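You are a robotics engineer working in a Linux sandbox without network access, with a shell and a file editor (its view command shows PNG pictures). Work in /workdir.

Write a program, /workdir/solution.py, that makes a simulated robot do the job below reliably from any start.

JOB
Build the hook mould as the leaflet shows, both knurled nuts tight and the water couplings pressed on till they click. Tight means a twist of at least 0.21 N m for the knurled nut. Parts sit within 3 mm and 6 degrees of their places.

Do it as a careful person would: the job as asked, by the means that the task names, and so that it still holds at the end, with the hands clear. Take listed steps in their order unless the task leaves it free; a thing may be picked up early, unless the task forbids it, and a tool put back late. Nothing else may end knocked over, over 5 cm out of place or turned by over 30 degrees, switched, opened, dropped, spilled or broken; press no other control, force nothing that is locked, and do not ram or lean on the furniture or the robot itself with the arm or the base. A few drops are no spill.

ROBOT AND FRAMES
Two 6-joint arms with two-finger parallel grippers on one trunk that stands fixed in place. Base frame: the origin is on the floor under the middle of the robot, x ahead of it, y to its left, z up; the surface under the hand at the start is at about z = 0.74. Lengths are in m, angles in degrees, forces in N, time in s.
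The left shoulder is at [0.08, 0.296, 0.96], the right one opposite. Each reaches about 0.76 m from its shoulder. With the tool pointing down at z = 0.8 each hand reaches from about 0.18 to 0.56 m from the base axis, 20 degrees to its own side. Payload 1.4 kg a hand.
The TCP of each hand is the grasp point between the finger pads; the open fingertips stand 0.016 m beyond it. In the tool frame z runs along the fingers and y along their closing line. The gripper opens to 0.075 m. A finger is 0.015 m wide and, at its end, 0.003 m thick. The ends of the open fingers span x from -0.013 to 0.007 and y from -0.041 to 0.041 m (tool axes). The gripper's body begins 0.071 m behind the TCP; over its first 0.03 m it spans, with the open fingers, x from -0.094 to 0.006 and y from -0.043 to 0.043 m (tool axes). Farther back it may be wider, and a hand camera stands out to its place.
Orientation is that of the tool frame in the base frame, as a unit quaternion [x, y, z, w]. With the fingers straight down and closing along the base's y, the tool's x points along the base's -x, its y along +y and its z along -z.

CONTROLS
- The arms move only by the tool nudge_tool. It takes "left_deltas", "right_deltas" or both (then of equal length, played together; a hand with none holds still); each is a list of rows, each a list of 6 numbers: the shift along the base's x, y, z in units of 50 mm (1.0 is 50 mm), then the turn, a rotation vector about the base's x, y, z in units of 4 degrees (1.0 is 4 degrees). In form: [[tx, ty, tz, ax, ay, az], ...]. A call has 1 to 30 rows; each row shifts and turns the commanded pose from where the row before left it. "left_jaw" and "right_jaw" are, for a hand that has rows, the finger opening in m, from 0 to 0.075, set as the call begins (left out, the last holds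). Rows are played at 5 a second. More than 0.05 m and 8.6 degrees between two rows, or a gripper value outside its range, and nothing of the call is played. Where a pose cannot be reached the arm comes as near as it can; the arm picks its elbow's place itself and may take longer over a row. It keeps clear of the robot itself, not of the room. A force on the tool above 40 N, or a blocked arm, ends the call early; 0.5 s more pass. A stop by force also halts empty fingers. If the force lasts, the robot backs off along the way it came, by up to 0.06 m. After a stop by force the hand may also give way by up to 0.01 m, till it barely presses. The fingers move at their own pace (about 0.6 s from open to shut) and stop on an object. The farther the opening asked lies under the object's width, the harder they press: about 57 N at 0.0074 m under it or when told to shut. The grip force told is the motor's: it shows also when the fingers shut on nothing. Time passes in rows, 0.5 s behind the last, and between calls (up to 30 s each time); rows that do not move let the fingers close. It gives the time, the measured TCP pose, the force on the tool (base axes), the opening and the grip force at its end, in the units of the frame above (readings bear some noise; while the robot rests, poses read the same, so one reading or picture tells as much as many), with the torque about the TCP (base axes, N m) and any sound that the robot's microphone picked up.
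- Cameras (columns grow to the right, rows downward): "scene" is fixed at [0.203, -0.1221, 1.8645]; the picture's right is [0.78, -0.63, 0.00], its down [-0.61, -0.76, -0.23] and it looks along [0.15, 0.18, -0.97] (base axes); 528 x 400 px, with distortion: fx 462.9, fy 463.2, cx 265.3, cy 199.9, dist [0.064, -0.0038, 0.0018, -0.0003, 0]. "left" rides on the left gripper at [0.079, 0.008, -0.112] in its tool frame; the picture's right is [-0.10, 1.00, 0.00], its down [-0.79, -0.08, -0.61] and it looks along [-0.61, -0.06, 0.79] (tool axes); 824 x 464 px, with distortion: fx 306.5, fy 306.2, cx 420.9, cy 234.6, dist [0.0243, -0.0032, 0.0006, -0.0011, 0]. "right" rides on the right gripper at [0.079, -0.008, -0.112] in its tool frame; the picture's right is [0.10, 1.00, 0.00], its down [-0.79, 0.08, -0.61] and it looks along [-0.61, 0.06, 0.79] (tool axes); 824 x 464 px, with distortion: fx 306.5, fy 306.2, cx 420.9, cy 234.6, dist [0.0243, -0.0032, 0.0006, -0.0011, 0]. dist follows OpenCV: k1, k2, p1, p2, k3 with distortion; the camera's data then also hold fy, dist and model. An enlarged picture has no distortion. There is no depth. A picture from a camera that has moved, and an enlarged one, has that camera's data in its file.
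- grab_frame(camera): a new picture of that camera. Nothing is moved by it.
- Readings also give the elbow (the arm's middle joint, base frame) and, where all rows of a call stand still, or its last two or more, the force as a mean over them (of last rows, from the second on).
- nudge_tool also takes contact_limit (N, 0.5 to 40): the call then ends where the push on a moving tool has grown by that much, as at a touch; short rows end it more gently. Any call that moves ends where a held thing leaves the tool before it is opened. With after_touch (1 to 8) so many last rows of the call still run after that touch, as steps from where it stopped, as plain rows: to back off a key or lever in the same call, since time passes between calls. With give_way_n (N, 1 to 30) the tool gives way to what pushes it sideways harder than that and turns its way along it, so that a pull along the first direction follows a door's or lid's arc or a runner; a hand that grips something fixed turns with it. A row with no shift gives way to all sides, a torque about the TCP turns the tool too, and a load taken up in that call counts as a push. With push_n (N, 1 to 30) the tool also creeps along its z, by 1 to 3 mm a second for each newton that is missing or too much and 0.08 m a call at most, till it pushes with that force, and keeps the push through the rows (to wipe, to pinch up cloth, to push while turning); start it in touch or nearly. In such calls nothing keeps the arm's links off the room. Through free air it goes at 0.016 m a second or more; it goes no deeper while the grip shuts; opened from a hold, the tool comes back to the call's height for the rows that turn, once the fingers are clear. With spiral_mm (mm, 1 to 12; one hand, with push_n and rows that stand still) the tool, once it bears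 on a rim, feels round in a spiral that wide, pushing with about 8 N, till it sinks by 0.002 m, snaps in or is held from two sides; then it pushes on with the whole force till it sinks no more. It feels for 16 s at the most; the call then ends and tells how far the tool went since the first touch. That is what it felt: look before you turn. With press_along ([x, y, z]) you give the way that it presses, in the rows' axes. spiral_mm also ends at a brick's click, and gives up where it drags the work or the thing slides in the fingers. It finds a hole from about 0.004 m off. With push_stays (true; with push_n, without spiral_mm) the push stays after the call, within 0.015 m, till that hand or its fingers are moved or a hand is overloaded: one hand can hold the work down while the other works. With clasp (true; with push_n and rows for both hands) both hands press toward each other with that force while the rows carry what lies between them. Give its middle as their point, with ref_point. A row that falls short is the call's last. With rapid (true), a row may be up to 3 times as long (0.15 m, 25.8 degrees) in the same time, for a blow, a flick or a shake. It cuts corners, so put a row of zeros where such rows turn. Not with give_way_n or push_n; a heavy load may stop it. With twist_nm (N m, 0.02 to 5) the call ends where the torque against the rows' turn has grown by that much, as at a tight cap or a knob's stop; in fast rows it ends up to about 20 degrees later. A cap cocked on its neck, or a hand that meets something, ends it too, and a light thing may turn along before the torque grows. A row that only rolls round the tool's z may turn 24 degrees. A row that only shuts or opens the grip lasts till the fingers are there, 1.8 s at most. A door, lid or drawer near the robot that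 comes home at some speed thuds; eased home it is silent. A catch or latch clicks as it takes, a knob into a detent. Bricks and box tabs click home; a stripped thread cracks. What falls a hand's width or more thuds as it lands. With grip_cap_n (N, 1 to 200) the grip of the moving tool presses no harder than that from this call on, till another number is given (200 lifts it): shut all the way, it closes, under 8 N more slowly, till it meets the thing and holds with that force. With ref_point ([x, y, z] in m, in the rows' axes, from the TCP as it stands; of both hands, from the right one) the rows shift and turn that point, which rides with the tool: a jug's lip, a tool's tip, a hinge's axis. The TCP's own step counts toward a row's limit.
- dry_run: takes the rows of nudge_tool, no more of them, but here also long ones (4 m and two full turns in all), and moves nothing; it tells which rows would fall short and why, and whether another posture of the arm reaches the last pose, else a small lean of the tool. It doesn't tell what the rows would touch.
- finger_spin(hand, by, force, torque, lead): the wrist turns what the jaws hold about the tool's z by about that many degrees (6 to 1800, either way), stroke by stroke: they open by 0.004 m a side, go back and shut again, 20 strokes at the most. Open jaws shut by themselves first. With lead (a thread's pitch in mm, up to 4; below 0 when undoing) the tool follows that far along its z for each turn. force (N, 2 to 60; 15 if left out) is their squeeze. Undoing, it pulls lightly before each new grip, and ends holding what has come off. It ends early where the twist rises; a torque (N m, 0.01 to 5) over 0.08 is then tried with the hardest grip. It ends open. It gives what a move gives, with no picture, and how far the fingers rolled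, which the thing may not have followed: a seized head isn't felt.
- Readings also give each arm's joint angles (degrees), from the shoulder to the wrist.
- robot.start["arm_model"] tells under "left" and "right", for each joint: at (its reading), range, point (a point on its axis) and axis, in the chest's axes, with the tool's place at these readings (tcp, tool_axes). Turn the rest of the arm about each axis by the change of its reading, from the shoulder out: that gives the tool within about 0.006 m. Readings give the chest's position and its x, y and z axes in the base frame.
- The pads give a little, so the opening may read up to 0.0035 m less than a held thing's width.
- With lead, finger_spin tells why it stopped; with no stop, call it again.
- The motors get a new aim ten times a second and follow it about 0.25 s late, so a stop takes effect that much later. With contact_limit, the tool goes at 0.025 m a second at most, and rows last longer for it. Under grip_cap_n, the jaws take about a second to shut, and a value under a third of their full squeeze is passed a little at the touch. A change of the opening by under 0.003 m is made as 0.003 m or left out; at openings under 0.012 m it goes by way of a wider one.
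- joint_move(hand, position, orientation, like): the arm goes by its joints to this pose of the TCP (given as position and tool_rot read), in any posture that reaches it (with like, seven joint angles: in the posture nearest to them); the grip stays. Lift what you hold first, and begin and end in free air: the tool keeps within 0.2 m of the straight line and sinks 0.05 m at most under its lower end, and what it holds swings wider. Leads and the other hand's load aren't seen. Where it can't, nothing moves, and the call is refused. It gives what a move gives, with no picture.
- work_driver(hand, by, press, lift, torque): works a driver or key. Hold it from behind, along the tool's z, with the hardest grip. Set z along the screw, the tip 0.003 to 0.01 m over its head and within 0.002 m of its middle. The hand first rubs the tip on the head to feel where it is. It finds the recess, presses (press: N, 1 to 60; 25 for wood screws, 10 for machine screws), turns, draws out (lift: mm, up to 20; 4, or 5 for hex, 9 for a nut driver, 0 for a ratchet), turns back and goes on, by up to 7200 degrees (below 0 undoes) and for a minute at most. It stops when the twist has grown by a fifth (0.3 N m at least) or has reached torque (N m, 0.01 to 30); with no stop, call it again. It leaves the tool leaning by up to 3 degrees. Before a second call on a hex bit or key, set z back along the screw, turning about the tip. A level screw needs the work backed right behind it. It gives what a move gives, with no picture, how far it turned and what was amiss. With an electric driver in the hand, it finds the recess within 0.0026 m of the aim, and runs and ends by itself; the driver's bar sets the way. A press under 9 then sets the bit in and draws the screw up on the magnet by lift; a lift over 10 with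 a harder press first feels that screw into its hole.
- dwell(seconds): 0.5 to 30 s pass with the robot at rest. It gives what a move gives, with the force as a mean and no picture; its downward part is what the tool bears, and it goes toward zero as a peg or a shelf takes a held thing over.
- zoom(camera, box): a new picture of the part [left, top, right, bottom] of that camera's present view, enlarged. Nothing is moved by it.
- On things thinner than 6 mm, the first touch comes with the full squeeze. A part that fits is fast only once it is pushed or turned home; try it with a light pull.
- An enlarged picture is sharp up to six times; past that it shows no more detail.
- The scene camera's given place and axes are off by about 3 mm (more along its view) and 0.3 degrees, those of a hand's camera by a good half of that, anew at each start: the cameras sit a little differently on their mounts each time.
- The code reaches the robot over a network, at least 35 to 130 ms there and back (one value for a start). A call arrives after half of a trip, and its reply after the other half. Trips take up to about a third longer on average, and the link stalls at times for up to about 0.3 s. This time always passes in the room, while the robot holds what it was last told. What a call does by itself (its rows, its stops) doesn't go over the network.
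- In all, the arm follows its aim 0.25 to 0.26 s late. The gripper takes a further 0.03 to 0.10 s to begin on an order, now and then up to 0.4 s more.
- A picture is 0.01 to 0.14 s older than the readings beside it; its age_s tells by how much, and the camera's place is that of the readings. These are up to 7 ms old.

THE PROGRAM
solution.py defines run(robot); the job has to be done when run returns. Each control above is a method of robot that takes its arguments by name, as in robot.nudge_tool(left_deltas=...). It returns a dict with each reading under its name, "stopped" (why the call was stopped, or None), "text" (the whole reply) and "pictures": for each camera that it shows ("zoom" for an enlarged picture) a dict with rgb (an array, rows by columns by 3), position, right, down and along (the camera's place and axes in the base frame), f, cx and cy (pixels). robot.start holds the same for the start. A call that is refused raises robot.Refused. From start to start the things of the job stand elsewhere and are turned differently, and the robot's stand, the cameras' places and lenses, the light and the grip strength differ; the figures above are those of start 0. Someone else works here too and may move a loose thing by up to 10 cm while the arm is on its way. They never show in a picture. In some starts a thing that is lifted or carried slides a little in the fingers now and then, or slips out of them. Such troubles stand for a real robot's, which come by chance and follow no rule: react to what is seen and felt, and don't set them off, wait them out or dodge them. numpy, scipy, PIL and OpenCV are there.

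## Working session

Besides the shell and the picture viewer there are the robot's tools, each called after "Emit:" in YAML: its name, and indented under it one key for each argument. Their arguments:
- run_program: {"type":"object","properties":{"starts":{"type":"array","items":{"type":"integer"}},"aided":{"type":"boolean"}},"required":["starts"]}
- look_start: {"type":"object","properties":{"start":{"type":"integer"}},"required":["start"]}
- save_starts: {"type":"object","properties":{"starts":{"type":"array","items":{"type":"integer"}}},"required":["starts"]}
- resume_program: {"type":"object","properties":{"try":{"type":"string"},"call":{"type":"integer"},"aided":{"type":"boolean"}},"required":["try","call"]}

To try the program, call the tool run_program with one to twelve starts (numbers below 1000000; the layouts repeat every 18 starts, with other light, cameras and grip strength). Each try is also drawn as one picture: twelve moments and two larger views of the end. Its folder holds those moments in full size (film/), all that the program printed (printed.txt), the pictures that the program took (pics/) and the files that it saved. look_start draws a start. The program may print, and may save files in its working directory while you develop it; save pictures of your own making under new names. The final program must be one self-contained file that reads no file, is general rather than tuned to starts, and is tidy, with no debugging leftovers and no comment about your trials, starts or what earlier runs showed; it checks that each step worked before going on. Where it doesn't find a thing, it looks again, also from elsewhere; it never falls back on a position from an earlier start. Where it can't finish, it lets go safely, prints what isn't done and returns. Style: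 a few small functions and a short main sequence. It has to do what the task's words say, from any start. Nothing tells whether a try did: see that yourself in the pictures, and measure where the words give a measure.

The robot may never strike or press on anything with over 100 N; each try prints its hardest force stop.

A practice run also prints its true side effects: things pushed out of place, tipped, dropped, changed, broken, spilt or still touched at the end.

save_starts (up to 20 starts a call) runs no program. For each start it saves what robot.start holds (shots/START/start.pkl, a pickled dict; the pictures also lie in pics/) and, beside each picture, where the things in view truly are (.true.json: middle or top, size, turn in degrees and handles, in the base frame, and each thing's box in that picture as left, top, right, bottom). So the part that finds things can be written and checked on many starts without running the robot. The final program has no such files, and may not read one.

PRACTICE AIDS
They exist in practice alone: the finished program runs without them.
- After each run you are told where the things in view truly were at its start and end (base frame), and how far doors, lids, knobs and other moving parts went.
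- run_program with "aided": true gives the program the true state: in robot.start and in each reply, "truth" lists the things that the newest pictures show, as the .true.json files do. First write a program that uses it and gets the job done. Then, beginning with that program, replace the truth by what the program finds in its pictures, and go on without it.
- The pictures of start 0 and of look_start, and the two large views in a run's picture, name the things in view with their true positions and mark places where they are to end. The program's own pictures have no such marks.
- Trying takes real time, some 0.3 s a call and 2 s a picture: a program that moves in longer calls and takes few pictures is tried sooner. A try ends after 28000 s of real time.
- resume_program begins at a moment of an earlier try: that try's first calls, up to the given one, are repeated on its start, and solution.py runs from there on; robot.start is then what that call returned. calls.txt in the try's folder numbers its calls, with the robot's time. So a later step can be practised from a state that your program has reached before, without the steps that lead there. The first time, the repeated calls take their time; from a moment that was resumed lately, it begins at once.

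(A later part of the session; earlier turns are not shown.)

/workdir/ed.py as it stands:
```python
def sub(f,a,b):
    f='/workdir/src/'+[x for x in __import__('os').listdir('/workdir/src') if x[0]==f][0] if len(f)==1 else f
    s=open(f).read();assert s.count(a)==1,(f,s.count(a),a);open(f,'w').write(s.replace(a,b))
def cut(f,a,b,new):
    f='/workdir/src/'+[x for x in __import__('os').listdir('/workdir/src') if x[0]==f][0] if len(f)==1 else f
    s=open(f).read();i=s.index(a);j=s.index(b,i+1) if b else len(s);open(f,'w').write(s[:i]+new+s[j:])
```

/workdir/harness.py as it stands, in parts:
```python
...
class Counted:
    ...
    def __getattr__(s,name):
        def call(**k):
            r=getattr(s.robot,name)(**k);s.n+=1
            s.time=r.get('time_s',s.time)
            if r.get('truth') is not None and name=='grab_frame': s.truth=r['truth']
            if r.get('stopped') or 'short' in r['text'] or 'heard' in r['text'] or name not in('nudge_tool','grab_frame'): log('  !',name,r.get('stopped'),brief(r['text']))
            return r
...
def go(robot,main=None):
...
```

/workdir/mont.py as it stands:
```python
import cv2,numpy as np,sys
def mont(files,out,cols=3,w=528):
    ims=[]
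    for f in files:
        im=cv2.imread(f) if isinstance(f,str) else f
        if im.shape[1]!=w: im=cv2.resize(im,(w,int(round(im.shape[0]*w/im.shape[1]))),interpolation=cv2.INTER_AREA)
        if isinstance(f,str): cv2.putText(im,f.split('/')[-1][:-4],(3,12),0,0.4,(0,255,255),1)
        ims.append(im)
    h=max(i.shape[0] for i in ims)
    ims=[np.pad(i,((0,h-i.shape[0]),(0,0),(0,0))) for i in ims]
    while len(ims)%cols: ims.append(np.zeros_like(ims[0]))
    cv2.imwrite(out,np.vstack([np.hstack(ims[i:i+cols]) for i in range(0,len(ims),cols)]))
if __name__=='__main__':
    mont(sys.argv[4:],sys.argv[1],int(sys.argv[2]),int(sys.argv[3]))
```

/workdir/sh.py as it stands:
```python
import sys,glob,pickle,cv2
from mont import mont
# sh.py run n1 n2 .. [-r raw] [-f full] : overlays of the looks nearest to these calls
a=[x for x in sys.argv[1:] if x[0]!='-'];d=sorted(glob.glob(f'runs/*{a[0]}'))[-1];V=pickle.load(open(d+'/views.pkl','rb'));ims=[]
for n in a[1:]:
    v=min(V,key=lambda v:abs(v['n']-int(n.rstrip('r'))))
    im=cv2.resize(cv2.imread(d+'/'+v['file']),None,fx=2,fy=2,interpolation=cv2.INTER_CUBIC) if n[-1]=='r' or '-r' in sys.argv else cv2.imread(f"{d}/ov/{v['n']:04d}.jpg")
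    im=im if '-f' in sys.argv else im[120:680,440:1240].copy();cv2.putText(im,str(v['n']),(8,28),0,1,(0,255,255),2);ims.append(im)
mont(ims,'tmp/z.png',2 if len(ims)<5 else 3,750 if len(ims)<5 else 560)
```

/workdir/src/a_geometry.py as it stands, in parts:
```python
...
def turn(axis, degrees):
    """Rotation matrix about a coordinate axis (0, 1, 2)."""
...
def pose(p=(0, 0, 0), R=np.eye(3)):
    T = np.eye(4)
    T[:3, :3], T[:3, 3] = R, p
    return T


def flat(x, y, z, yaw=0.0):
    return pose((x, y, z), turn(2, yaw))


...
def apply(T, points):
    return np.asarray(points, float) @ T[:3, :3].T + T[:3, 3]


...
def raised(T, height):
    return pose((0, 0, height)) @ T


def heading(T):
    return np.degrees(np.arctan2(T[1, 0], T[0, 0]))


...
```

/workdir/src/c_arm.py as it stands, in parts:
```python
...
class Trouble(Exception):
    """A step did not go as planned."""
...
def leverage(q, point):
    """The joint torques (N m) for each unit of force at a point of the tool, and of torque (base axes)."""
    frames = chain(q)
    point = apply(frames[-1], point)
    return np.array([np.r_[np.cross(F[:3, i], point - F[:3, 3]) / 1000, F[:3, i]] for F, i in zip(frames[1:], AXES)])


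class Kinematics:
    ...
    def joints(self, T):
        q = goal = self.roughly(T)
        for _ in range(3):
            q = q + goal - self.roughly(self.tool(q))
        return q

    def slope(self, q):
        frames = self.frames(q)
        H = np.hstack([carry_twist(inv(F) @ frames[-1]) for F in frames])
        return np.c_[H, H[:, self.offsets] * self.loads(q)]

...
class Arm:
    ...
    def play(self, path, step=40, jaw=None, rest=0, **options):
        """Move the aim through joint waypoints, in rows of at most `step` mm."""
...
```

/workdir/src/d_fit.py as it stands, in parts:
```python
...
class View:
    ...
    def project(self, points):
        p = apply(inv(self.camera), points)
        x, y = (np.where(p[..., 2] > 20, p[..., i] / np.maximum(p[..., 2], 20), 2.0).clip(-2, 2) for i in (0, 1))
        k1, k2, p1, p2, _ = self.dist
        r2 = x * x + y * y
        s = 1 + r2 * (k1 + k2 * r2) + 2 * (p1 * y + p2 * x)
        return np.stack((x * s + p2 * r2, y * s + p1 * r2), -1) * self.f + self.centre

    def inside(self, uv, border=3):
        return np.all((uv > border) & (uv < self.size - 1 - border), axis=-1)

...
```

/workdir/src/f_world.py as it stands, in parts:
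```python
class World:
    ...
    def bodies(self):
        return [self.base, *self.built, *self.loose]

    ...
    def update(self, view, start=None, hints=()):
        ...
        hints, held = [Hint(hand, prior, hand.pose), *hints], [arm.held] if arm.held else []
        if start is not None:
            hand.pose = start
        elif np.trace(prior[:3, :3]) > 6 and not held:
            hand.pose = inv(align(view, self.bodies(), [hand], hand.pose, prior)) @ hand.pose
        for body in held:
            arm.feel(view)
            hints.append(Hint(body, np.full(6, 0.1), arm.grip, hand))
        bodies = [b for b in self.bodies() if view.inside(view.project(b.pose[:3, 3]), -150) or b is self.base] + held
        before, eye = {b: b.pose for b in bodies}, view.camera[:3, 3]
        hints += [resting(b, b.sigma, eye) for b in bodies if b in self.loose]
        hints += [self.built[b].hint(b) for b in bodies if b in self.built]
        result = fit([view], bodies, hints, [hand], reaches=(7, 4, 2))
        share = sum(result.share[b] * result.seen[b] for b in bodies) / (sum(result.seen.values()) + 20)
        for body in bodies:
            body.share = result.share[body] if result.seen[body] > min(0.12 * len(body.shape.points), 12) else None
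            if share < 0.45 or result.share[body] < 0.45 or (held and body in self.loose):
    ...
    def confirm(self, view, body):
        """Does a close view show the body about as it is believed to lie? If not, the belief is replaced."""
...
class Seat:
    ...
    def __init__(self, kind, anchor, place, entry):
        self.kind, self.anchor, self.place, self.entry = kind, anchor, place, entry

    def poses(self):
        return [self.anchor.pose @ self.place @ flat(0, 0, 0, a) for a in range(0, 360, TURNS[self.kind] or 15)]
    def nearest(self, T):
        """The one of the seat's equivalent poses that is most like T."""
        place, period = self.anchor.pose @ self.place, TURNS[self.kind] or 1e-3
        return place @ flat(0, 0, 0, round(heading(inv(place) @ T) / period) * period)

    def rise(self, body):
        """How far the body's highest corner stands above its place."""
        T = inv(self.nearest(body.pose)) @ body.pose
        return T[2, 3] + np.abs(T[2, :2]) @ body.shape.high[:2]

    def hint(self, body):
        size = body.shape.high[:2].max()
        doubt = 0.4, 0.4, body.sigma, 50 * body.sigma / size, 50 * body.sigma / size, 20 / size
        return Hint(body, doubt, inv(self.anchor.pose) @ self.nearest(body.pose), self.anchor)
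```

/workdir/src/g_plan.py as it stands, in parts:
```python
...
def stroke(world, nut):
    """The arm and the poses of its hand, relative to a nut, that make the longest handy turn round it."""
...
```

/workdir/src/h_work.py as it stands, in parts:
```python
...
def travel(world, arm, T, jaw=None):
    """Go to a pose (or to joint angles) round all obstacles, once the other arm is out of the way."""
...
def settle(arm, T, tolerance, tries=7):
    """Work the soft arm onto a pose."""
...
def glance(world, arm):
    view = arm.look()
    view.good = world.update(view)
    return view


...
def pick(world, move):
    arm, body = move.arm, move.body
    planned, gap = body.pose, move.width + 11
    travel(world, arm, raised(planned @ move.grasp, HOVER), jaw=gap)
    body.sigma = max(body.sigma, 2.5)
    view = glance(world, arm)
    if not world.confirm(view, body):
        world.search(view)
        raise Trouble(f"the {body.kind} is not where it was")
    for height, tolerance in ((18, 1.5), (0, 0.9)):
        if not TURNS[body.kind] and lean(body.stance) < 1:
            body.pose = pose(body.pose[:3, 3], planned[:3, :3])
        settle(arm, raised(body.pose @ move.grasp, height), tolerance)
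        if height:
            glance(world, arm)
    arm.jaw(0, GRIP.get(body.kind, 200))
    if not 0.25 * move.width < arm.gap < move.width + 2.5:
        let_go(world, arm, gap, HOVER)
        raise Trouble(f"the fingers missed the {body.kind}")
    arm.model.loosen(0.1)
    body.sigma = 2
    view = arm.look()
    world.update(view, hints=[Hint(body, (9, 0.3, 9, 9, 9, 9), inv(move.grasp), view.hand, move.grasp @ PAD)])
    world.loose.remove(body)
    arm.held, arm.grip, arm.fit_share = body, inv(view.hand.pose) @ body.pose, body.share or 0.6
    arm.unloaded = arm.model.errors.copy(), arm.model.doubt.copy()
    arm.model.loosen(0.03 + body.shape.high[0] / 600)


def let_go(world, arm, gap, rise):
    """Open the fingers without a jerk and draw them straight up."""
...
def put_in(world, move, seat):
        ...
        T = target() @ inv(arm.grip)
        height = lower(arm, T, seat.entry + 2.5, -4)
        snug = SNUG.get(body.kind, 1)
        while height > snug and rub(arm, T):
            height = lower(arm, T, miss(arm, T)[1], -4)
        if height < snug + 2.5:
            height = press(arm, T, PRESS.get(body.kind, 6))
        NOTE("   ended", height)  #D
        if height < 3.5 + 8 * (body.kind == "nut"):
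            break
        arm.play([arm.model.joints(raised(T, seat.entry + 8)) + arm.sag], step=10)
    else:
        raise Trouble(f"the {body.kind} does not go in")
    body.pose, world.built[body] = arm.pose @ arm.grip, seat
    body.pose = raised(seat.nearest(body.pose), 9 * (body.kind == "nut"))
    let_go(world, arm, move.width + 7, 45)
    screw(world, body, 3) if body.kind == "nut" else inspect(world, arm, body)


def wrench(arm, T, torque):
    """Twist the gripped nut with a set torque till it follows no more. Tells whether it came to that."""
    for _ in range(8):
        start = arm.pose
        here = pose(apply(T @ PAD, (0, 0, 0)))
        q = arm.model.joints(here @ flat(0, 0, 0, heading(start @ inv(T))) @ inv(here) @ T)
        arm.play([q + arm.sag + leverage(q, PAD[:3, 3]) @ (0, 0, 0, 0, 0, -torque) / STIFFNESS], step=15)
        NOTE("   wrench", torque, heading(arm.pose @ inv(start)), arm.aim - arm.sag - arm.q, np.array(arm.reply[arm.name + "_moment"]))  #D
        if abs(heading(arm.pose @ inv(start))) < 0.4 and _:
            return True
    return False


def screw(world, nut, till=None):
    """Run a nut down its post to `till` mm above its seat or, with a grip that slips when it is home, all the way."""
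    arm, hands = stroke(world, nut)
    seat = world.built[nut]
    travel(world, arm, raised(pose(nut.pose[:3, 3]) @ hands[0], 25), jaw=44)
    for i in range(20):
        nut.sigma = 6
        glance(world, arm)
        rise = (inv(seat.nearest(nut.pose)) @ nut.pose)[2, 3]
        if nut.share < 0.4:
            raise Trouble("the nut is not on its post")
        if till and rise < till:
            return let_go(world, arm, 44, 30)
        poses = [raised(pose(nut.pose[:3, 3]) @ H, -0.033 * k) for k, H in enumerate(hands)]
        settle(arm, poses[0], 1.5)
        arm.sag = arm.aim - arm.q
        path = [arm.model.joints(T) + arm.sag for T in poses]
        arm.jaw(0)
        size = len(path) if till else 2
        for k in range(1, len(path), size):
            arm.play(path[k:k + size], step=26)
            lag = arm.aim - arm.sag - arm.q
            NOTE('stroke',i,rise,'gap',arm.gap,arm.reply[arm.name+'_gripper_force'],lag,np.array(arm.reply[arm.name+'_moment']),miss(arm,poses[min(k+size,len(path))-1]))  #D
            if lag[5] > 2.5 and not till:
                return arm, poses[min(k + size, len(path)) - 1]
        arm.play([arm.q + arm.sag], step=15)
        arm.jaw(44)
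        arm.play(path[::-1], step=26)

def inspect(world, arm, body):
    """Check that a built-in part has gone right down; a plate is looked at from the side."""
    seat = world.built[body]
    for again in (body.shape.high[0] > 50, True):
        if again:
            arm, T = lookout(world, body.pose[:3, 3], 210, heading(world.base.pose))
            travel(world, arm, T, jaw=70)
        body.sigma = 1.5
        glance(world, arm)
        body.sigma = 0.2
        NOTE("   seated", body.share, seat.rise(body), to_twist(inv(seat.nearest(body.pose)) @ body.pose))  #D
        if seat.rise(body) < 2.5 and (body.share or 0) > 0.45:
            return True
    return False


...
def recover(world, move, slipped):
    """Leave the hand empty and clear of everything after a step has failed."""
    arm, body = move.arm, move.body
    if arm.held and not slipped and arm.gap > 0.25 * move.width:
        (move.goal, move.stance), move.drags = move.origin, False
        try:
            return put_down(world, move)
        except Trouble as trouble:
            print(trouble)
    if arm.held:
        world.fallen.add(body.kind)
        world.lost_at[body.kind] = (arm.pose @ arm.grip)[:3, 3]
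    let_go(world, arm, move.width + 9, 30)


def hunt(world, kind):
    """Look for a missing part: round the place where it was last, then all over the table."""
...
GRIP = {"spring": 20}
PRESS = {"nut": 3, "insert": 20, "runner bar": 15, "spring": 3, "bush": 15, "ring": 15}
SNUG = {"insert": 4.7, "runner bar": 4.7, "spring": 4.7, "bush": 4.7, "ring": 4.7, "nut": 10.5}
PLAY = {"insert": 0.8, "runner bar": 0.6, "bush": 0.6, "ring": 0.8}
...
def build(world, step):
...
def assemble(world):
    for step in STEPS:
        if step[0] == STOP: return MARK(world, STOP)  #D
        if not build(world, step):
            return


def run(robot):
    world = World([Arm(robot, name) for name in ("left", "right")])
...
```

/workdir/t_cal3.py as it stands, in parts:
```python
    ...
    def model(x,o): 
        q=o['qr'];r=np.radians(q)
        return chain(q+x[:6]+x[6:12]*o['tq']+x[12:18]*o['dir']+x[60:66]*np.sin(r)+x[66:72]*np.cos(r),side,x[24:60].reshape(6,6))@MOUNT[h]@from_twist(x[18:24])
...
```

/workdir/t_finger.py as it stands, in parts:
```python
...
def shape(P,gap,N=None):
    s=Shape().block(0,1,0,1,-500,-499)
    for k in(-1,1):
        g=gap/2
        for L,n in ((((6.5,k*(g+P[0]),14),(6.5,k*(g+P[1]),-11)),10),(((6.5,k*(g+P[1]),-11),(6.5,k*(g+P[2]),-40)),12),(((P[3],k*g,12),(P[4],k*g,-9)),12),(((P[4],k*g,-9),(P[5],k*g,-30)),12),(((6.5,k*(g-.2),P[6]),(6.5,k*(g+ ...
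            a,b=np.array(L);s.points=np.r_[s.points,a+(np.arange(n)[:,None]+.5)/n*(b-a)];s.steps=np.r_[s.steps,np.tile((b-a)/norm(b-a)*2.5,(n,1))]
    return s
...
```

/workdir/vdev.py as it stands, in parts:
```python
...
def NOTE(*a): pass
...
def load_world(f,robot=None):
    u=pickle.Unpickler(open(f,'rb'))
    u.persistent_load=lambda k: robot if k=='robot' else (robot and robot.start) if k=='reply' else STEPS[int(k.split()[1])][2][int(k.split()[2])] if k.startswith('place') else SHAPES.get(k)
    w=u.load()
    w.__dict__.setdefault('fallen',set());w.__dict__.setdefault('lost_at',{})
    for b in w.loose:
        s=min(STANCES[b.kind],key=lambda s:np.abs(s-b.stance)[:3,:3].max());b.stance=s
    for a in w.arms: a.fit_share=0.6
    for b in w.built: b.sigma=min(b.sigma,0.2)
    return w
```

View /workdir/tmp/z.png

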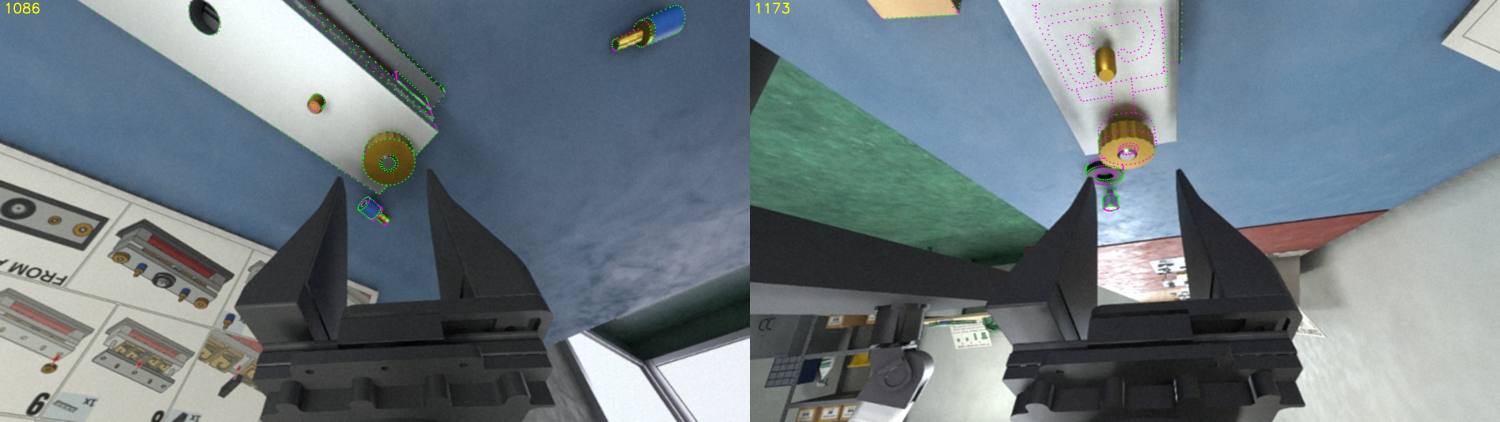

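```bash
cd /workdir && python3 - <<'EOF'
from ed import *
sub('f','''if view.inside(view.project(b.pose[:3, 3]), -150) or b is self.base] + held''','''if view.inside(view.project(apply(b.pose, b.shape.skin[::5])), -20).any()] + held''')
sub('f','''        bodies = [b for b in self.bodies() if view''','''        bodies = [b for b in self.bodies() if b is self.base or view''')
cut('h','def wrench(arm, T, torque):','def inspect(','''def wrench(arm, T, torque):
    """Twist the gripped nut with a set torque. Gives the twist that is read."""
    axis, readings = pose((T @ PAD)[:3, 3]), []
    for _ in range(5):
        q = arm.model.joints(axis @ flat(0, 0, 0, heading(arm.pose @ inv(T))) @ inv(axis) @ T)
        arm.play([q + arm.sag - torque * leverage(q, PAD[:3, 3])[:, 5] / STIFFNESS], step=15, rest=3)
        readings.append(arm.reply[arm.name + "_moment"][2])
        NOTE("   wrench", heading(arm.pose @ inv(T)), arm.aim - arm.sag - arm.q, readings[-1])  #D
    return np.mean(readings)


def screw(world, nut, till=None):
    """Turn a nut down to `till` mm above its seat, or till it is tight. Tells whether it already was."""
    (arm, hands), seat = stroke(world, nut), world.built[nut]
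    travel(world, arm, raised(pose(nut.pose[:3, 3]) @ hands[0], 25), jaw=44)
    for count in range(30):
        nut.sigma = 6
        if not glance(world, arm).good or (nut.share or 0) < 0.4:
            break
        rise = (inv(seat.nearest(nut.pose)) @ nut.pose)[2, 3]
        if till and rise < till:
            return let_go(world, arm, 44, 30)
        poses = [raised(pose(nut.pose[:3, 3]) @ H, max(-rise, -k / 30)) for k, H in enumerate(hands)]
        settle(arm, poses[0], 1.5)
        arm.sag = arm.aim - arm.q
        path, size = [arm.model.joints(T) + arm.sag for T in poses], len(poses) if rise > 2.3 else 2
        arm.jaw(0)
        for k in range(1, len(path), size):
            arm.play(path[k:k + size], step=26)
            NOTE('stroke',count,rise,'gap',arm.gap,arm.aim - arm.sag - arm.q,np.array(arm.reply[arm.name+'_moment']))  #D
            if (arm.aim - arm.sag - arm.q)[5] > 2.5:
                if wrench(arm, poses[k], 0.5) > 0.33:
                    let_go(world, arm, 44, 30)
                    return count == 0 and k == 1
                break
        arm.play([arm.q + arm.sag], step=15)
        arm.jaw(44)
        arm.play(path[:k + size][::-1], step=26)
    raise Trouble("the nut does not turn down its post")


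def tighten(world):
    """Bring both nuts near the cover, which one alone would tip; then tighten them in turn."""
    nuts = [b for b in world.built if b.kind == "nut"]
    for nut in nuts:
        screw(world, nut, 2.3)
    for k in range(1, 9):
        if screw(world, nuts[k % 2]) and k > 1:
            return True


''')
sub('h','''    screw(world, body, 3) if body.kind == "nut" else inspect(world, arm, body)
''','''    inspect(world, arm, body)
''')
sub('h','''        body.sigma = 1.5
        glance(world, arm)
        body.sigma = 0.2
''','''        body.sigma = 6 if body.kind == "nut" else 1.5
        glance(world, arm)
        body.sigma = 6 if body.kind == "nut" else 0.2
''')
sub('h','if seat.rise(body) < 2.5 and','if seat.rise(body) < 2.5 + 10 * (body.kind == "nut") and')
sub('h','''        if not build(world, step):
            return
''','''        if not build(world, step):
            return
        if step[0] == "nut":
            tighten(world)
''')
sub('h','"bush": 15, "ring": 15}','"bush": 15, "ring": 15, "coupling": 28}')
sub('h','"ring": 4.7, "nut"','"ring": 4.7, "coupling": 6, "nut"')
EOF
cat > solution.py <<'EOF'
import sys
sys.path.insert(0,'/workdir')
import harness,vdev
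def run(robot): harness.go(robot)
EOF
sed -i "s/if r.get('stopped') or 'short'/if 'heard' in r['text']: log('keys',[k for k in r if not k.startswith(('left','right'))],r.get('heard'))\n            if r.get('stopped') or 'short'/" harness.py
```

```text
(no output)
```

Emit:
resume_program:
  try: "025_start4"
  call: 693
  aided: true

```text
start 4: the program crashed; ended at 1197 s after 146 calls; force stops 0; side effects: none; picture: runs/032_start4/film.png
truly, at the start (base frame, m): mould base middle [0.504, 0.11, 0.789], turned -91.0 degrees; spacer block middle [0.614, 0.179, 0.755], turned -12.0 degrees; return spring middle [0.428, 0.17, 0.75], turned -106.0 degrees; spacer block middle [0.56, -0.09, 0.755], turned -44.0 degrees; return spring middle [0.461, -0.057, 0.75], turned 102.0 degrees; ejector plate middle [0.646, 0.031, 0.767], turned 96.0 degrees; pocket plate middle [0.618, 0.498, 0.748], turned -175.0 degrees; cavity insert middle [0.361, 0.228, 0.748], turned 119.0 degrees; cavity insert middle [0.349, 0.439, 0.748], turned 90.0 degrees; cavity insert middle [0.389, -0.017, 0.748], turned -154.0 degrees; cavity insert middle [0.373, 0.158, 0.748], turned 2.0 degrees; runner bar middle [0.463, 0.363, 0.748], turned -56.0 degrees; cover plate middle [0.632, -0.218, 0.751], turned 162.0 degrees; sprue bush middle [0.438, -0.228, 0.755], turned -176.0 degrees; locating ring middle [0.447, -0.169, 0.745], turned -31.0 degrees; knurled nut middle [0.321, 0.058, 0.747], turned -88.0 degrees
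truly, at the end (base frame, m): mould base middle [0.504, 0.11, 0.789], turned -91.0 degrees; spacer block middle [0.506, 0.216, 0.771], turned -91.0 degrees; spacer block middle [0.501, 0.004, 0.771], turned -91.0 degrees; ejector plate middle [0.504, 0.11, 0.783], turned 89.0 degrees; pocket plate middle [0.504, 0.11, 0.794], turned 89.0 degrees; cavity insert middle [0.502, 0.041, 0.804], turned -91.0 degrees; cavity insert middle [0.504, 0.081, 0.804], turned -91.0 degrees; cavity insert middle [0.505, 0.139, 0.804], turned 88.0 degrees; cavity insert middle [0.506, 0.179, 0.804], turned 89.0 degrees; runner bar middle [0.504, 0.11, 0.804], turned -91.0 degrees; cover plate middle [0.503, 0.11, 0.823], turned -91.0 degrees; sprue bush middle [0.438, -0.228, 0.755], turned -176.0 degrees; locating ring middle [0.447, -0.169, 0.745], turned -31.0 degrees; knurled nut middle [0.506, 0.216, 0.832], turned -114.0 degrees; water coupling middle [0.36, 0.325, 0.749], turned -30.0 degrees; knurled nut middle [0.501, 0.004, 0.84], turned 28.0 degrees
Traceback (most recent call last):
  File "solution.py", line 4, in run
    def run(robot): harness.go(robot)
                    ~~~~~~~~~~^^^^^^^
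  File "/workdir/harness.py", line 54, in go
    (main or vdev.assemble)(w)
    ~~~~~~~~~~~~~~~~~~~~~~~^^^
  File "/workdir/src/h_work.py", line 357, in assemble
    tighten(world)
    ~~~~~~~^^^^^^^
  File "/workdir/src/h_work.py", line 222, in tighten
    screw(world, nut, 2.3)
    ~~~~~^^^^^^^^^^^^^^^^^
  File "/workdir/src/h_work.py", line 215, in screw
    raise Trouble("the nut does not turn down its post")
vdev.Trouble: the nut does not turn down its post
```

```bash
cd /workdir && sed -n '1,/MARK bush/p' runs/032_start4/log.txt | grep -E "PRINT|ended|PLAN|!|wrench|seated" | cut -c1-120; sed -n '/MARK bush/,$p' runs/032_start4/log.txt | grep -v -E "feel|look" | cut -c1-150 | head -110
```

```text
693 PLAN left nut (326.9 46.2) cost 0.42 w 29.40 tilt 10 to (510.4 203.3)  tilt 10
720    ended 7.79
724    seated 0.76 8.81 (0.3 -0.3 8.3 1.0 -0.8 0.0)
724 PLAN right nut (441.9 -308.6) cost 1.98 w 29.40 tilt 20 to (508.3 -8.6)  tilt 20
761    ended 9.19
765    seated 0.77 8.44 (0.1 -0.0 8.2 0.7 0.4 -0.0)
```

```bash
cd /workdir && tail -5 runs/032_start4/log.txt | cut -c1-220; python3 sh.py 032_start4 $(ls runs/032_start4/ov | tail -2 | sed 's/.jpg//;s/^0//') -f
```

```text
828   look l 0.66/206 hand (-0.5 -0.4 -0.1 0.1 -0.0 -0.1)
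830 stroke 9 2.44 gap 28.80 (0.0 0.6 -0.7 0.7 -0.8 0.4) (0.0 -0.3 0.1)
834   look l 0.66/208 hand (0.2 -0.3 -0.4 0.1 0.1 0.0)
839   look l 0.64/810 hand (2.0 1.3 1.8 -0.4 0.3 0.2) nut 0.29/59 true(-1.3 -0.2 0.8 0.0 -0.8) nut:0.29
839 END cpu 9.13
```

View /workdir/tmp/z.png

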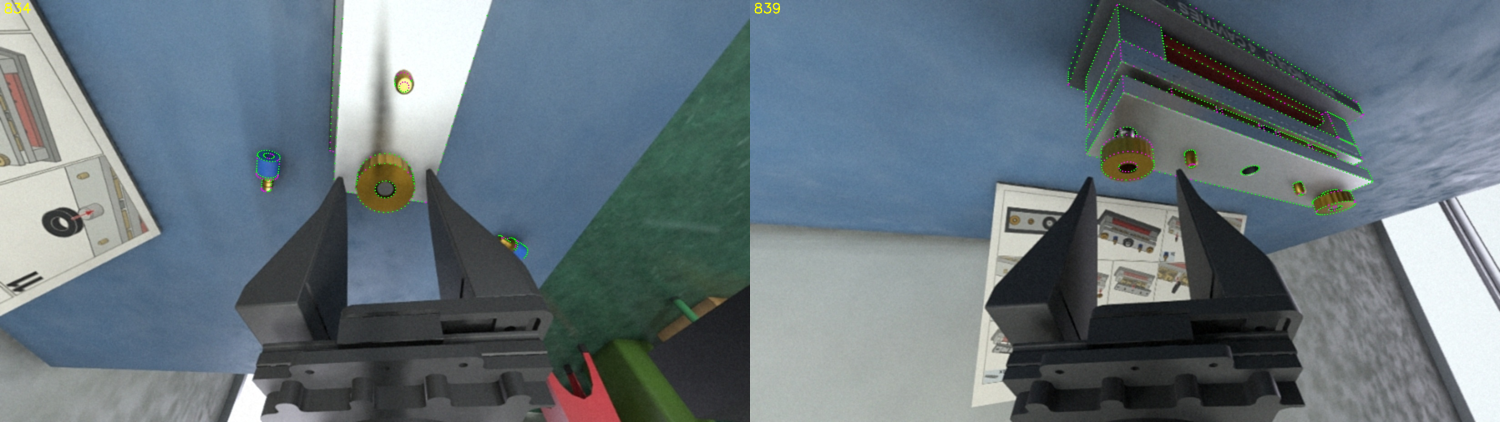

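```bash
cd /workdir && python3 - <<'EOF'
from ed import *
sub('f','''        self.kind, self.anchor, self.place, self.entry = kind, anchor, place, entry
''','''        self.kind, self.anchor, self.place, self.entry = kind, anchor, place, entry
        self.lift = 9 if kind == "nut" else 0
''')
sub('f','inv(self.anchor.pose) @ self.nearest(body.pose), self.anchor)','inv(self.anchor.pose) @ raised(self.nearest(body.pose), self.lift), self.anchor)')
sub('f','return T[2, 3] + np.abs(T[2, :2]) @ body.shape.high[:2]','return T[2, 3] - self.lift + np.abs(T[2, :2]) @ body.shape.high[:2]')
sub('h','''        body.sigma = 6 if body.kind == "nut" else 1.5
        glance(world, arm)
        body.sigma = 6 if body.kind == "nut" else 0.2
''','''        body.sigma = 1.5
        glance(world, arm)
        body.sigma = 0.2
''')
sub('h','2.5 + 10 * (body.kind == "nut") and','2.5 and')
sub('h','''        nut.sigma = 6
        if not glance(world, arm).good or (nut.share or 0) < 0.4:
            break
        rise = (inv(seat.nearest(nut.pose)) @ nut.pose)[2, 3]
''','''        nut.sigma = 1.5
        if not glance(world, arm).good or (nut.share or 0) < 0.4:
            break
        rise = seat.lift = max((inv(seat.nearest(nut.pose)) @ nut.pose)[2, 3], 0)
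        nut.sigma = 0.5
''')
sub('h','''        arm.play(path[:k + size][::-1], step=26)
''','''        arm.play(path[:k + size][::-1], step=26)
        seat.lift = max(rise - len(path[:k + size]) / 30, 0)
''')
sub('h','if height < 3.5 + 8 * (body.kind == "nut"):','if height < seat.lift + (5.8 if body.shape.high[0] > 50 else 3.2):')
sub('h','raised(seat.nearest(body.pose), 9 * (body.kind == "nut"))','raised(seat.nearest(body.pose), seat.lift)')
sub('h','''    let_go(world, arm, move.width + 9, 30)


def hunt''','''    for _ in range(3):
        try:
            return let_go(world, arm, move.width + 9, 30)
        except Trouble as trouble:
            print(trouble)


def hunt''')
sub('h','''        if height:
            glance(world, arm)
''','''        if height:
            view = glance(world, arm)
            if (body.share or 0) < 0.35:
                world.confirm(view, body)
                raise Trouble(f"the {body.kind} is no longer there")
''')
sub('vdev.py' if 0 else '/workdir/vdev.py',"    for b in w.built: b.sigma=min(b.sigma,0.2)","    for b,s in w.built.items(): b.sigma=min(b.sigma,0.2);s.__dict__.setdefault('lift',0)")
EOF
```

```text
(no output)
```

Emit:
run_program:
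  starts: [0,4]
  aided: true

```text
start 0: the program ran to its end; ended at 2322 s after 1447 calls; force stops 1, the hardest at 49 N; side effects: none; picture: runs/033_start0/film.png
truly, at the start (base frame, m): mould base middle [0.41, 0.09, 0.789], turned -90.0 degrees; spacer block middle [0.553, 0.272, 0.755], turned -82.0 degrees; return spring middle [0.323, 0.286, 0.75], turned 169.0 degrees; spacer block middle [0.257, -0.043, 0.755], turned -83.0 degrees; return spring middle [0.36, -0.1, 0.75], turned 154.0 degrees; ejector plate middle [0.536, 0.145, 0.767], turned 124.0 degrees; pocket plate middle [0.561, 0.487, 0.748], turned 45.0 degrees; cavity insert middle [0.254, 0.304, 0.748], turned 38.0 degrees; cavity insert middle [0.38, 0.305, 0.748], turned 118.0 degrees; cavity insert middle [0.423, -0.173, 0.748], turned -179.0 degrees; cavity insert middle [0.296, -0.221, 0.748], turned -155.0 degrees; runner bar middle [0.299, 0.178, 0.748], turned 143.0 degrees; cover plate middle [0.502, -0.186, 0.751], turned -91.0 degrees; sprue bush middle [0.239, 0.085, 0.755], turned 87.0 degrees; locating ring middle [0.375, -0.343, 0.745], turned -124.0 degrees; knurled nut middle [0.347, 0.475, 0.747], turned -21.0 degrees
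truly, at the end (base frame, m): mould base middle [0.41, 0.09, 0.789], turned -90.0 degrees; spacer block middle [0.41, -0.016, 0.771], turned -90.0 degrees; spacer block middle [0.409, 0.196, 0.771], turned -90.0 degrees; ejector plate middle [0.41, 0.09, 0.783], turned 90.0 degrees; pocket plate middle [0.41, 0.09, 0.794], turned -90.0 degrees; cover plate middle [0.41, 0.09, 0.823], turned -90.0 degrees; sprue bush middle [0.409, 0.091, 0.829], turned -175.0 degrees; locating ring middle [0.41, 0.09, 0.829], turned -1.0 degrees; knurled nut middle [0.41, 0.196, 0.831], turned 5.0 degrees; water coupling middle [0.24, -0.151, 0.756], turned 10.0 degrees; knurled nut middle [0.41, -0.016, 0.831], turned -125.0 degrees; water coupling middle [0.486, 0.026, 0.749], turned -99.0 degrees; bush holder middle [0.3, 0.05, 0.749], turned -90.0 degrees
220 stopped in row 7 (right hand): the held thing left the tool; the commanded pose is now the measured one
637 stopped in row 4 (left hand): the held thing left the tool; the commanded pose is now the measured one
729 the nut is not where it was
1182 the coupling is not where it was
1237 the coupling is not where it was
1288 the coupling is not where it was
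1293 the coupling is not where it was
1334 the fingers missed the coupling
1361 the fingers missed the coupling
1386 the fingers missed the coupling
1419 the fingers missed the coupling
1444 stopped in row 18 (left hand): the force on the tool passed its limit at 49 N (the readings are from after the stop); the commanded pose is now the measured one

start 4: the program crashed; ended at 1556 s after 1016 calls; force stops 0; side effects: none; picture: runs/033_start4/film.png
truly, at the start (base frame, m): mould base middle [0.504, 0.11, 0.789], turned -91.0 degrees; spacer block middle [0.614, 0.179, 0.755], turned -12.0 degrees; return spring middle [0.428, 0.17, 0.75], turned -106.0 degrees; spacer block middle [0.56, -0.09, 0.755], turned -44.0 degrees; return spring middle [0.461, -0.057, 0.75], turned 102.0 degrees; ejector plate middle [0.646, 0.031, 0.767], turned 96.0 degrees; pocket plate middle [0.618, 0.498, 0.748], turned -175.0 degrees; cavity insert middle [0.361, 0.228, 0.748], turned 119.0 degrees; cavity insert middle [0.349, 0.439, 0.748], turned 90.0 degrees; cavity insert middle [0.389, -0.017, 0.748], turned -154.0 degrees; cavity insert middle [0.373, 0.158, 0.748], turned 2.0 degrees; runner bar middle [0.463, 0.363, 0.748], turned -56.0 degrees; cover plate middle [0.632, -0.218, 0.751], turned 162.0 degrees; sprue bush middle [0.438, -0.228, 0.755], turned -176.0 degrees; locating ring middle [0.447, -0.169, 0.745], turned -31.0 degrees; knurled nut middle [0.321, 0.058, 0.747], turned -88.0 degrees
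truly, at the end (base frame, m): mould base middle [0.504, 0.11, 0.789], turned -91.0 degrees; spacer block middle [0.506, 0.216, 0.771], turned -91.0 degrees; spacer block middle [0.501, 0.003, 0.771], turned -91.0 degrees; ejector plate middle [0.504, 0.11, 0.783], turned 89.0 degrees; pocket plate middle [0.504, 0.11, 0.794], turned 89.0 degrees; cover plate middle [0.504, 0.109, 0.823], turned 89.0 degrees; sprue bush middle [0.438, -0.228, 0.755], turned -176.0 degrees; locating ring middle [0.447, -0.169, 0.745], turned -31.0 degrees; knurled nut middle [0.506, 0.215, 0.831], turned 3.0 degrees; water coupling middle [0.36, 0.325, 0.749], turned -30.0 degrees; knurled nut middle [0.501, 0.004, 0.831], turned 59.0 degrees; water coupling middle [0.597, 0.27, 0.749], turned 81.0 degrees; bush holder middle [0.4, 0.05, 0.749], turned -90.0 degrees; leaflet middle [0.819, 0.153, 0.873], turned -87.0 degrees
Traceback (most recent call last):
  File "solution.py", line 4, in run
    def run(robot): harness.go(robot)
                    ~~~~~~~~~~^^^^^^^
  File "/workdir/harness.py", line 55, in go
    else: vdev.run(R)
          ~~~~~~~~^^^
  File "/workdir/src/h_work.py", line 374, in run
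    assemble(world)
    ~~~~~~~~^^^^^^^
  File "/workdir/src/h_work.py", line 366, in assemble
    tighten(world)
    ~~~~~~~^^^^^^^
  File "/workdir/src/h_work.py", line 229, in tighten
    if screw(world, nuts[k % 2]) and k > 1:
       ~~~~~^^^^^^^^^^^^^^^^^^^^
  File "/workdir/src/h_work.py", line 209, in screw
    arm.play(path[k:k + size], step=26)
    ~~~~~~~~^^^^^^^^^^^^^^^^^^^^^^^^^^^
  File "/workdir/src/c_arm.py", line 177, in play
    raise Trouble(self.reply["stopped"])
vdev.Trouble: stopped in row 2 (left hand): the held thing left the tool; the commanded pose is now the measured one
```

```bash
cd /workdir && grep -E "stroke|wrench|!" runs/033_start4/log.txt | tail -32 | cut -c1-130; echo; sed -n '/MARK bush/,$p' runs/033_start0/log.txt | grep -v -E "feel|lined|lower|lag" | cut -c1-150 | head -70
```

```text
962    wrench -7.69 (-0.3 0.5 -1.2 1.1 0.8 3.1) 0.40
963    wrench -8.57 (-0.3 -0.1 -0.1 0.2 0.9 3.1) 0.42
974 stroke 0 1.23 gap 28.60 (0.2 0.0 0.0 -0.3 0.4 0.4) (0.1 -0.4 0.1)
975 stroke 0 1.23 gap 28.60 (-0.1 0.2 -0.3 0.1 0.1 0.2) (0.1 0.1 0.1)
976 stroke 0 1.23 gap 28.60 (-0.0 0.2 -0.3 0.1 -0.2 0.5) (-0.1 0.2 0.1)
977 stroke 0 1.23 gap 28.60 (-0.1 -0.0 0.0 -0.1 -0.4 0.5) (0.1 -0.1 0.1)
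978 stroke 0 1.23 gap 28.60 (-0.1 -0.1 0.0 -0.1 -0.3 0.6) (0.1 -0.0 0.1)
979 stroke 0 1.23 gap 28.60 (-0.1 -0.2 0.1 -0.1 -0.3 0.4) (-0.1 -0.1 0.1)
980 stroke 0 1.23 gap 28.60 (-0.1 0.1 -0.2 0.3 -0.4 0.6) (-0.1 -0.0 0.1)
981 stroke 0 1.23 gap 28.60 (-0.1 -0.9 1.7 -1.1 -0.6 0.6) (0.0 -0.1 0.1)
982 stroke 0 1.23 gap 28.60 (-0.1 -0.6 1.2 -0.6 -0.4 0.8) (0.0 0.1 0.1)
983 stroke 0 1.23 gap 28.60 (-0.1 -0.5 1.0 -0.6 -0.5 0.8) (0.0 -0.1 0.1)
984 stroke 0 1.23 gap 28.60 (0.0 -0.2 0.6 -0.3 -0.4 0.8) (-0.1 0.0 0.1)
985 stroke 0 1.23 gap 28.30 (0.0 -0.4 0.9 -0.5 -0.5 0.7) (-0.0 0.4 0.1)
992 stroke 1 0.81 gap 28.80 (0.1 0.4 -0.9 0.6 0.3 1.1) (-0.1 0.0 0.1)
993 stroke 1 0.81 gap 28.80 (-0.0 0.3 -0.6 0.4 0.1 0.8) (0.1 0.0 0.1)
994 stroke 1 0.81 gap 28.80 (-0.3 -0.0 -0.3 0.1 -0.2 1.1) (0.1 0.1 0.1)
995 stroke 1 0.81 gap 28.80 (-0.3 0.2 -0.8 0.5 -0.4 1.3) (0.2 0.2 0.1)
996 stroke 1 0.81 gap 28.80 (-0.1 0.3 -0.9 0.5 -0.4 1.4) (0.1 0.1 0.1)
997 stroke 1 0.81 gap 28.80 (-0.1 0.0 -0.5 0.4 -0.2 1.3) (-0.2 -0.2 0.1)
998 stroke 1 0.81 gap 28.80 (-0.3 0.0 -0.2 0.4 -0.6 1.4) (0.2 0.1 0.2)
999 stroke 1 0.81 gap 28.80 (-0.3 0.6 -1.2 1.3 -0.6 1.4) (0.1 0.2 0.1)
1000 stroke 1 0.81 gap 28.80 (-0.4 -0.6 0.8 -0.2 -0.6 1.5) (0.2 -0.3 0.1)
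1001 stroke 1 0.81 gap 28.80 (-0.4 0.1 -0.3 0.6 -0.8 1.4) (0.2 -0.4 0.1)
1002 stroke 1 0.81 gap 28.80 (-0.3 -0.3 0.5 0.1 -1.0 1.6) (0.0 -0.3 0.2)
1003 stroke 1 0.81 gap 28.80 (-0.4 -0.5 0.9 -0.3 -1.1 1.5) (0.1 0.4 0.2)
1011 stroke 2 0.13 gap 28.30 (0.0 0.0 -0.3 -0.1 0.4 1.2) (-0.2 -0.6 0.2)
1012 stroke 2 0.13 gap 28.30 (-0.1 0.1 -0.3 0.0 0.2 1.6) (0.1 0.1 0.2)
1013 stroke 2 0.13 gap 28.30 (-0.1 0.1 -0.5 0.3 0.4 1.6) (-0.2 -0.4 0.2)
1014 stroke 2 0.13 gap 28.30 (-0.2 -0.2 -0.1 -0.0 0.1 2.3) (0.2 -0.2 0.3)
1015 stroke 2 0.13 gap 28.00 (-0.2 -0.2 0.3 0.6 0.6 2.0) (0.1 -0.0 0.2)
1016   ! nudge_tool stopped in row 2 (left hand): the held thing left the tool; the commanded pose is now the measured one 

1046 MARK bush t=1694 cpu=78
1046 PLAN left bush (241.9 81.7) cost 0.09 w 22 tilt 0 to (412.5 97.8)  tilt 0
1048   look l 0.67/637 hand (0.8 0.1 -0.6 -0.6 0.1 0.1) bush 0.70/58 true(0.8 0.8 0.0 0.0 0.0) spacer:0.42
1052   look l 0.68/517 hand (0.4 -1.3 -0.3 0.0 -0.1 0.2) bush 0.71/67 true(-0.1 0.9 0.0 0.0 0.0) insert:0.42
1061   look l 0.72/446 hand (1.2 -0.5 -0.4 0.0 0.1 0.1) bush 0.69/62 true(-0.5 1.4 0.0 0.0 0.0)
1064   look l 0.70/533 hand (-1.4 -1.2 0.4 0.2 -0.1 -0.2) bush 0.64/67 true(0.4 -0.8 0.1 0.0 1.3)
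1067   look l 0.72/497 hand (-1.2 -0.2 0.1 -0.1 0.1 -0.2) bush 0.68/67 true(0.1 -0.3 -1.3 0.0 0.9)
1071   look l 0.74/504 hand (-0.4 0.1 0.3 -0.0 0.0 0.0) bush 0.65/66 true(0.0 -0.3 -0.8 0.0 0.8)
1076    rub 0.80 1.88 10.21
1077    rub 1.10 2.56 9.07
1078    rub 1.40 3.26 8.57
1083    rub 0.80 2.48 7.78
1084    rub 1.10 1.53 7.96
1085    rub 1.40 3.09 7.86
1086    rub 1.80 3.39 7.56
1087    rub 2.30 3.46 7.66
1088    rub 3 4.00 7.32
1089    rub 4 4.36 6.97
1090    ended 7.53
1096   look l 0.72/502 hand (1.5 0.2 0.1 -0.0 0.1 0.2) bush 0.67/66 true(0.1 -0.6 -1.4 0.0 -0.4) spacer:0.41
1101   look l 0.74/495 hand (0.1 0.2 0.4 -0.1 0.0 0.1) bush 0.70/67 true(-0.2 -0.5 -1.7 0.0 -0.2)
1107    rub 0.80 0.92 7.41
1108    rub 1.10 1.08 7.53
1109    rub 1.40 0.31 7.09
1110    rub 1.80 1.20 7.15
1111    rub 2.30 1.64 7.15
1112    rub 3 2.25 6.97
1113    rub 4 2.33 6.72
1115    press 5.00 (1.7 6.1)
1116    press 10.00 (2.3 4.6)
1117    press 15.00 (2.2 -0.1)
1118    ended 1.82
1122   look l 0.70/523 hand (-1.4 -1.2 0.0 0.2 -0.2 -0.2) bush 0.70/58 true(0.2 -0.1 1.2 0.0 -1.3)
1122    seated 0.70 1.23 (0.3 -0.1 0.4 -1.3 3.0 0.0)
1122 MARK ring t=1836 cpu=81
1122 PLAN right ring (402.8 -338.4) cost 1.61 w 46 tilt 20 to (411.2 99.2)  tilt 18
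1125   look r 0.66/101 hand (0.1 -0.1 0.2 0.0 0.1 0.0) ring 0.79/101 true(0.7 1.6 0.0 0.0 0.0)
1129   look r 0.65/104 hand (0.3 -0.2 0.2 0.0 0.1 -0.0) ring 0.77/104 true(0.6 1.5 0.0 0.0 0.0)
1134   look r 0.57/101 hand (0.3 0.2 0.1 -0.0 0.1 -0.0) ring 0.69/101 true(0.8 1.0 0.0 0.0 0.0)
1138   look r 0.65/490 hand (0.2 -0.3 -0.8 -0.0 0.1 -0.2) ring 0.71/101 true(-0.1 0.6 -0.6 0.0 0.5)
1140   look r 0.67/482 hand (-0.4 0.5 -0.1 0.0 0.0 -0.0) ring 0.70/101 true(-0.6 1.0 -0.5 0.0 -0.1)
1143   look r 0.65/452 hand (0.6 0.5 0.7 0.0 0.2 0.1) ring 0.65/101 true(-0.2 0.9 -1.2 0.0 -0.1) bush:0.22
1149    press 5.00 (0.9 -0.4)
1150    press 10.00 (1.1 -1.6)
1151    press 15.00 (1.6 -2.4)
1152    ended 0.44
1156   look r 0.64/466 hand (-0.4 -0.7 -1.1 0.0 -0.1 -0.2) ring 0.61/71 true(-0.7 0.5 0.2 0.0 -0.5) spacer:0.41
1156    seated 0.61 0.46 (-0.4 0.0 -0.4 0.0 -2.2 0.0)
1156 MARK coupling t=1886 cpu=83
1156 PLAN left coupling (478.0 270.7) cost 6.21 w 17.00 tilt 55 to (450.5 273.9) stage 90>0 tilt 35
1159   look l 0.68/513 hand (-0.3 1.0 -0.9 -0.2 -0.2 0.2) coupling 0.75/70 true(-3.8 0.2 0.5 0.0 0.0)
1163   look l 0.67/310 hand (0.6 -1.4 0.0 0.1 0.0 -0.0) coupling 0.76/71 true(-6.7 0.4 0.5 0.0 0.0)
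1168   look l 0.73/381 hand (-0.1 0.3 -0.2 -0.2 0.1 0.4) coupling 0.73/72 true(-32.0 5.0 0.5 0.0 0.0)
1171   look l 0.60/410 hand (-0.4 -1.3 0.2 0.2 -0.3 -0.1) coupling 0.59/56 true(-2.2 -1.1 29.3 0.0 -1.4)
1180   look l 0.60/436 hand (-0.9 -1.0 0.5 0.1 -0.2 -0.3) coupling 0.10/43 true(31.1 -42.3 -8.0 0.0 90.0) coupling:0.10
1180 MARK coupling t=1923 cpu=88
1180 PLAN left coupling (451.5 276.9) cost -0.00 w 17 tilt 0 to (408.3 156.2)  tilt 0
1182   look l 0.59/246 hand (-1.1 0.3 -0.1 -0.0 -0.1 -0.3) coupling 0.10/51 true(31.1 -42.3 -8.0 0.0 90.0) coupling:0.10
1182 PRINT the coupling is not where it was
1185 MARK coupling t=1931 cpu=90
1185 PLAN left coupling (296.5 397.8) cost 50.45 w 17.00 tilt 10 to (477.6 44.6) stage 90>90 tilt 10
1187   look l 0.52/56 hand (0.1 0.2 0.2 -0.0 0.0 -0.0) coupling 0.71/56 true(182.2 -179.6 0.5 0.0 0.0)
1190   look l 0.53/66 hand (-0.1 0.1 0.1 -0.0 -0.0 -0.0) coupling 0.69/66 true(181.4 -178.5 0.5 0.0 0.0)
1193   look l 0.48/72 hand (-0.2 -0.2 0.2 0.0 -0.1 0.0) coupling 0.62/72 true(182.0 -178.8 0.5 0.0 0.0)
1196   look l 0.57/274 hand (-0.4 0.7 0.9 0.1 -0.1 -0.1) coupling 0.53/29 true(-8.3 198.1 -26.9 0.0 0.5) bush:0.39
1205   look l 0.59/304 hand (-0.0 -0.5 0.7 0.1 -0.1 0.1) coupling 0.35/11 true(-14.7 192.6 0.5 0.0 0.0) base:0.33 bush:0.40 coupling:0.35
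1205 MARK coupling t=1957 cpu=93
1205 PLAN left coupling (487.9 250.3) cost 50.36 w 17.00 tilt 10 to (482.2 110.2) stage 90>90 tilt 10
1207   look l 0.61/471 hand (-0.1 -0.7 0.4 0.2 -0.1 0.0) coupling 0.70/57 true(-0.8 0.4 0.5 0.0 0.0) spacer:0.32
1211   look l 0.55/276 hand (-0.9 -0.1 0.1 0.1 -0.0 0.2) coupling 0.61/66 true(0.2 0.1 0.5 0.0 0.0)
```

```bash
cd /workdir; sed -n '/^1156 PLAN/,/^1180 MARK/p' runs/033_start0/log.txt | cut -c1-150; python3 sh.py 033_start0 1159 1163 1168 1171 1180 1207
```

```text
1156 PLAN left coupling (478.0 270.7) cost 6.21 w 17.00 tilt 55 to (450.5 273.9) stage 90>0 tilt 35
1159   look l 0.68/513 hand (-0.3 1.0 -0.9 -0.2 -0.2 0.2) coupling 0.75/70 true(-3.8 0.2 0.5 0.0 0.0)
1163   look l 0.67/310 hand (0.6 -1.4 0.0 0.1 0.0 -0.0) coupling 0.76/71 true(-6.7 0.4 0.5 0.0 0.0)
1168   look l 0.73/381 hand (-0.1 0.3 -0.2 -0.2 0.1 0.4) coupling 0.73/72 true(-32.0 5.0 0.5 0.0 0.0)
1171    feel 0.73 [np.float64(0.59), np.float64(0.54)] (-1.2 -0.0 -1.0 0.0 -1.6 0.0)
1171   look l 0.60/410 hand (-0.4 -1.3 0.2 0.2 -0.3 -0.1) coupling 0.59/56 true(-2.2 -1.1 29.3 0.0 -1.4)
1173    lower 3 (2.0 2.8)
1174    lower 0 (1.7 0.2)
1175    lower -3 (1.4 -3.5)
1176    lower -4 (0.9 -3.9)
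1180   look l 0.60/436 hand (-0.9 -1.0 0.5 0.1 -0.2 -0.3) coupling 0.10/43 true(31.1 -42.3 -8.0 0.0 90.0) coupling:0.10
1180 MARK coupling t=1923 cpu=88
```

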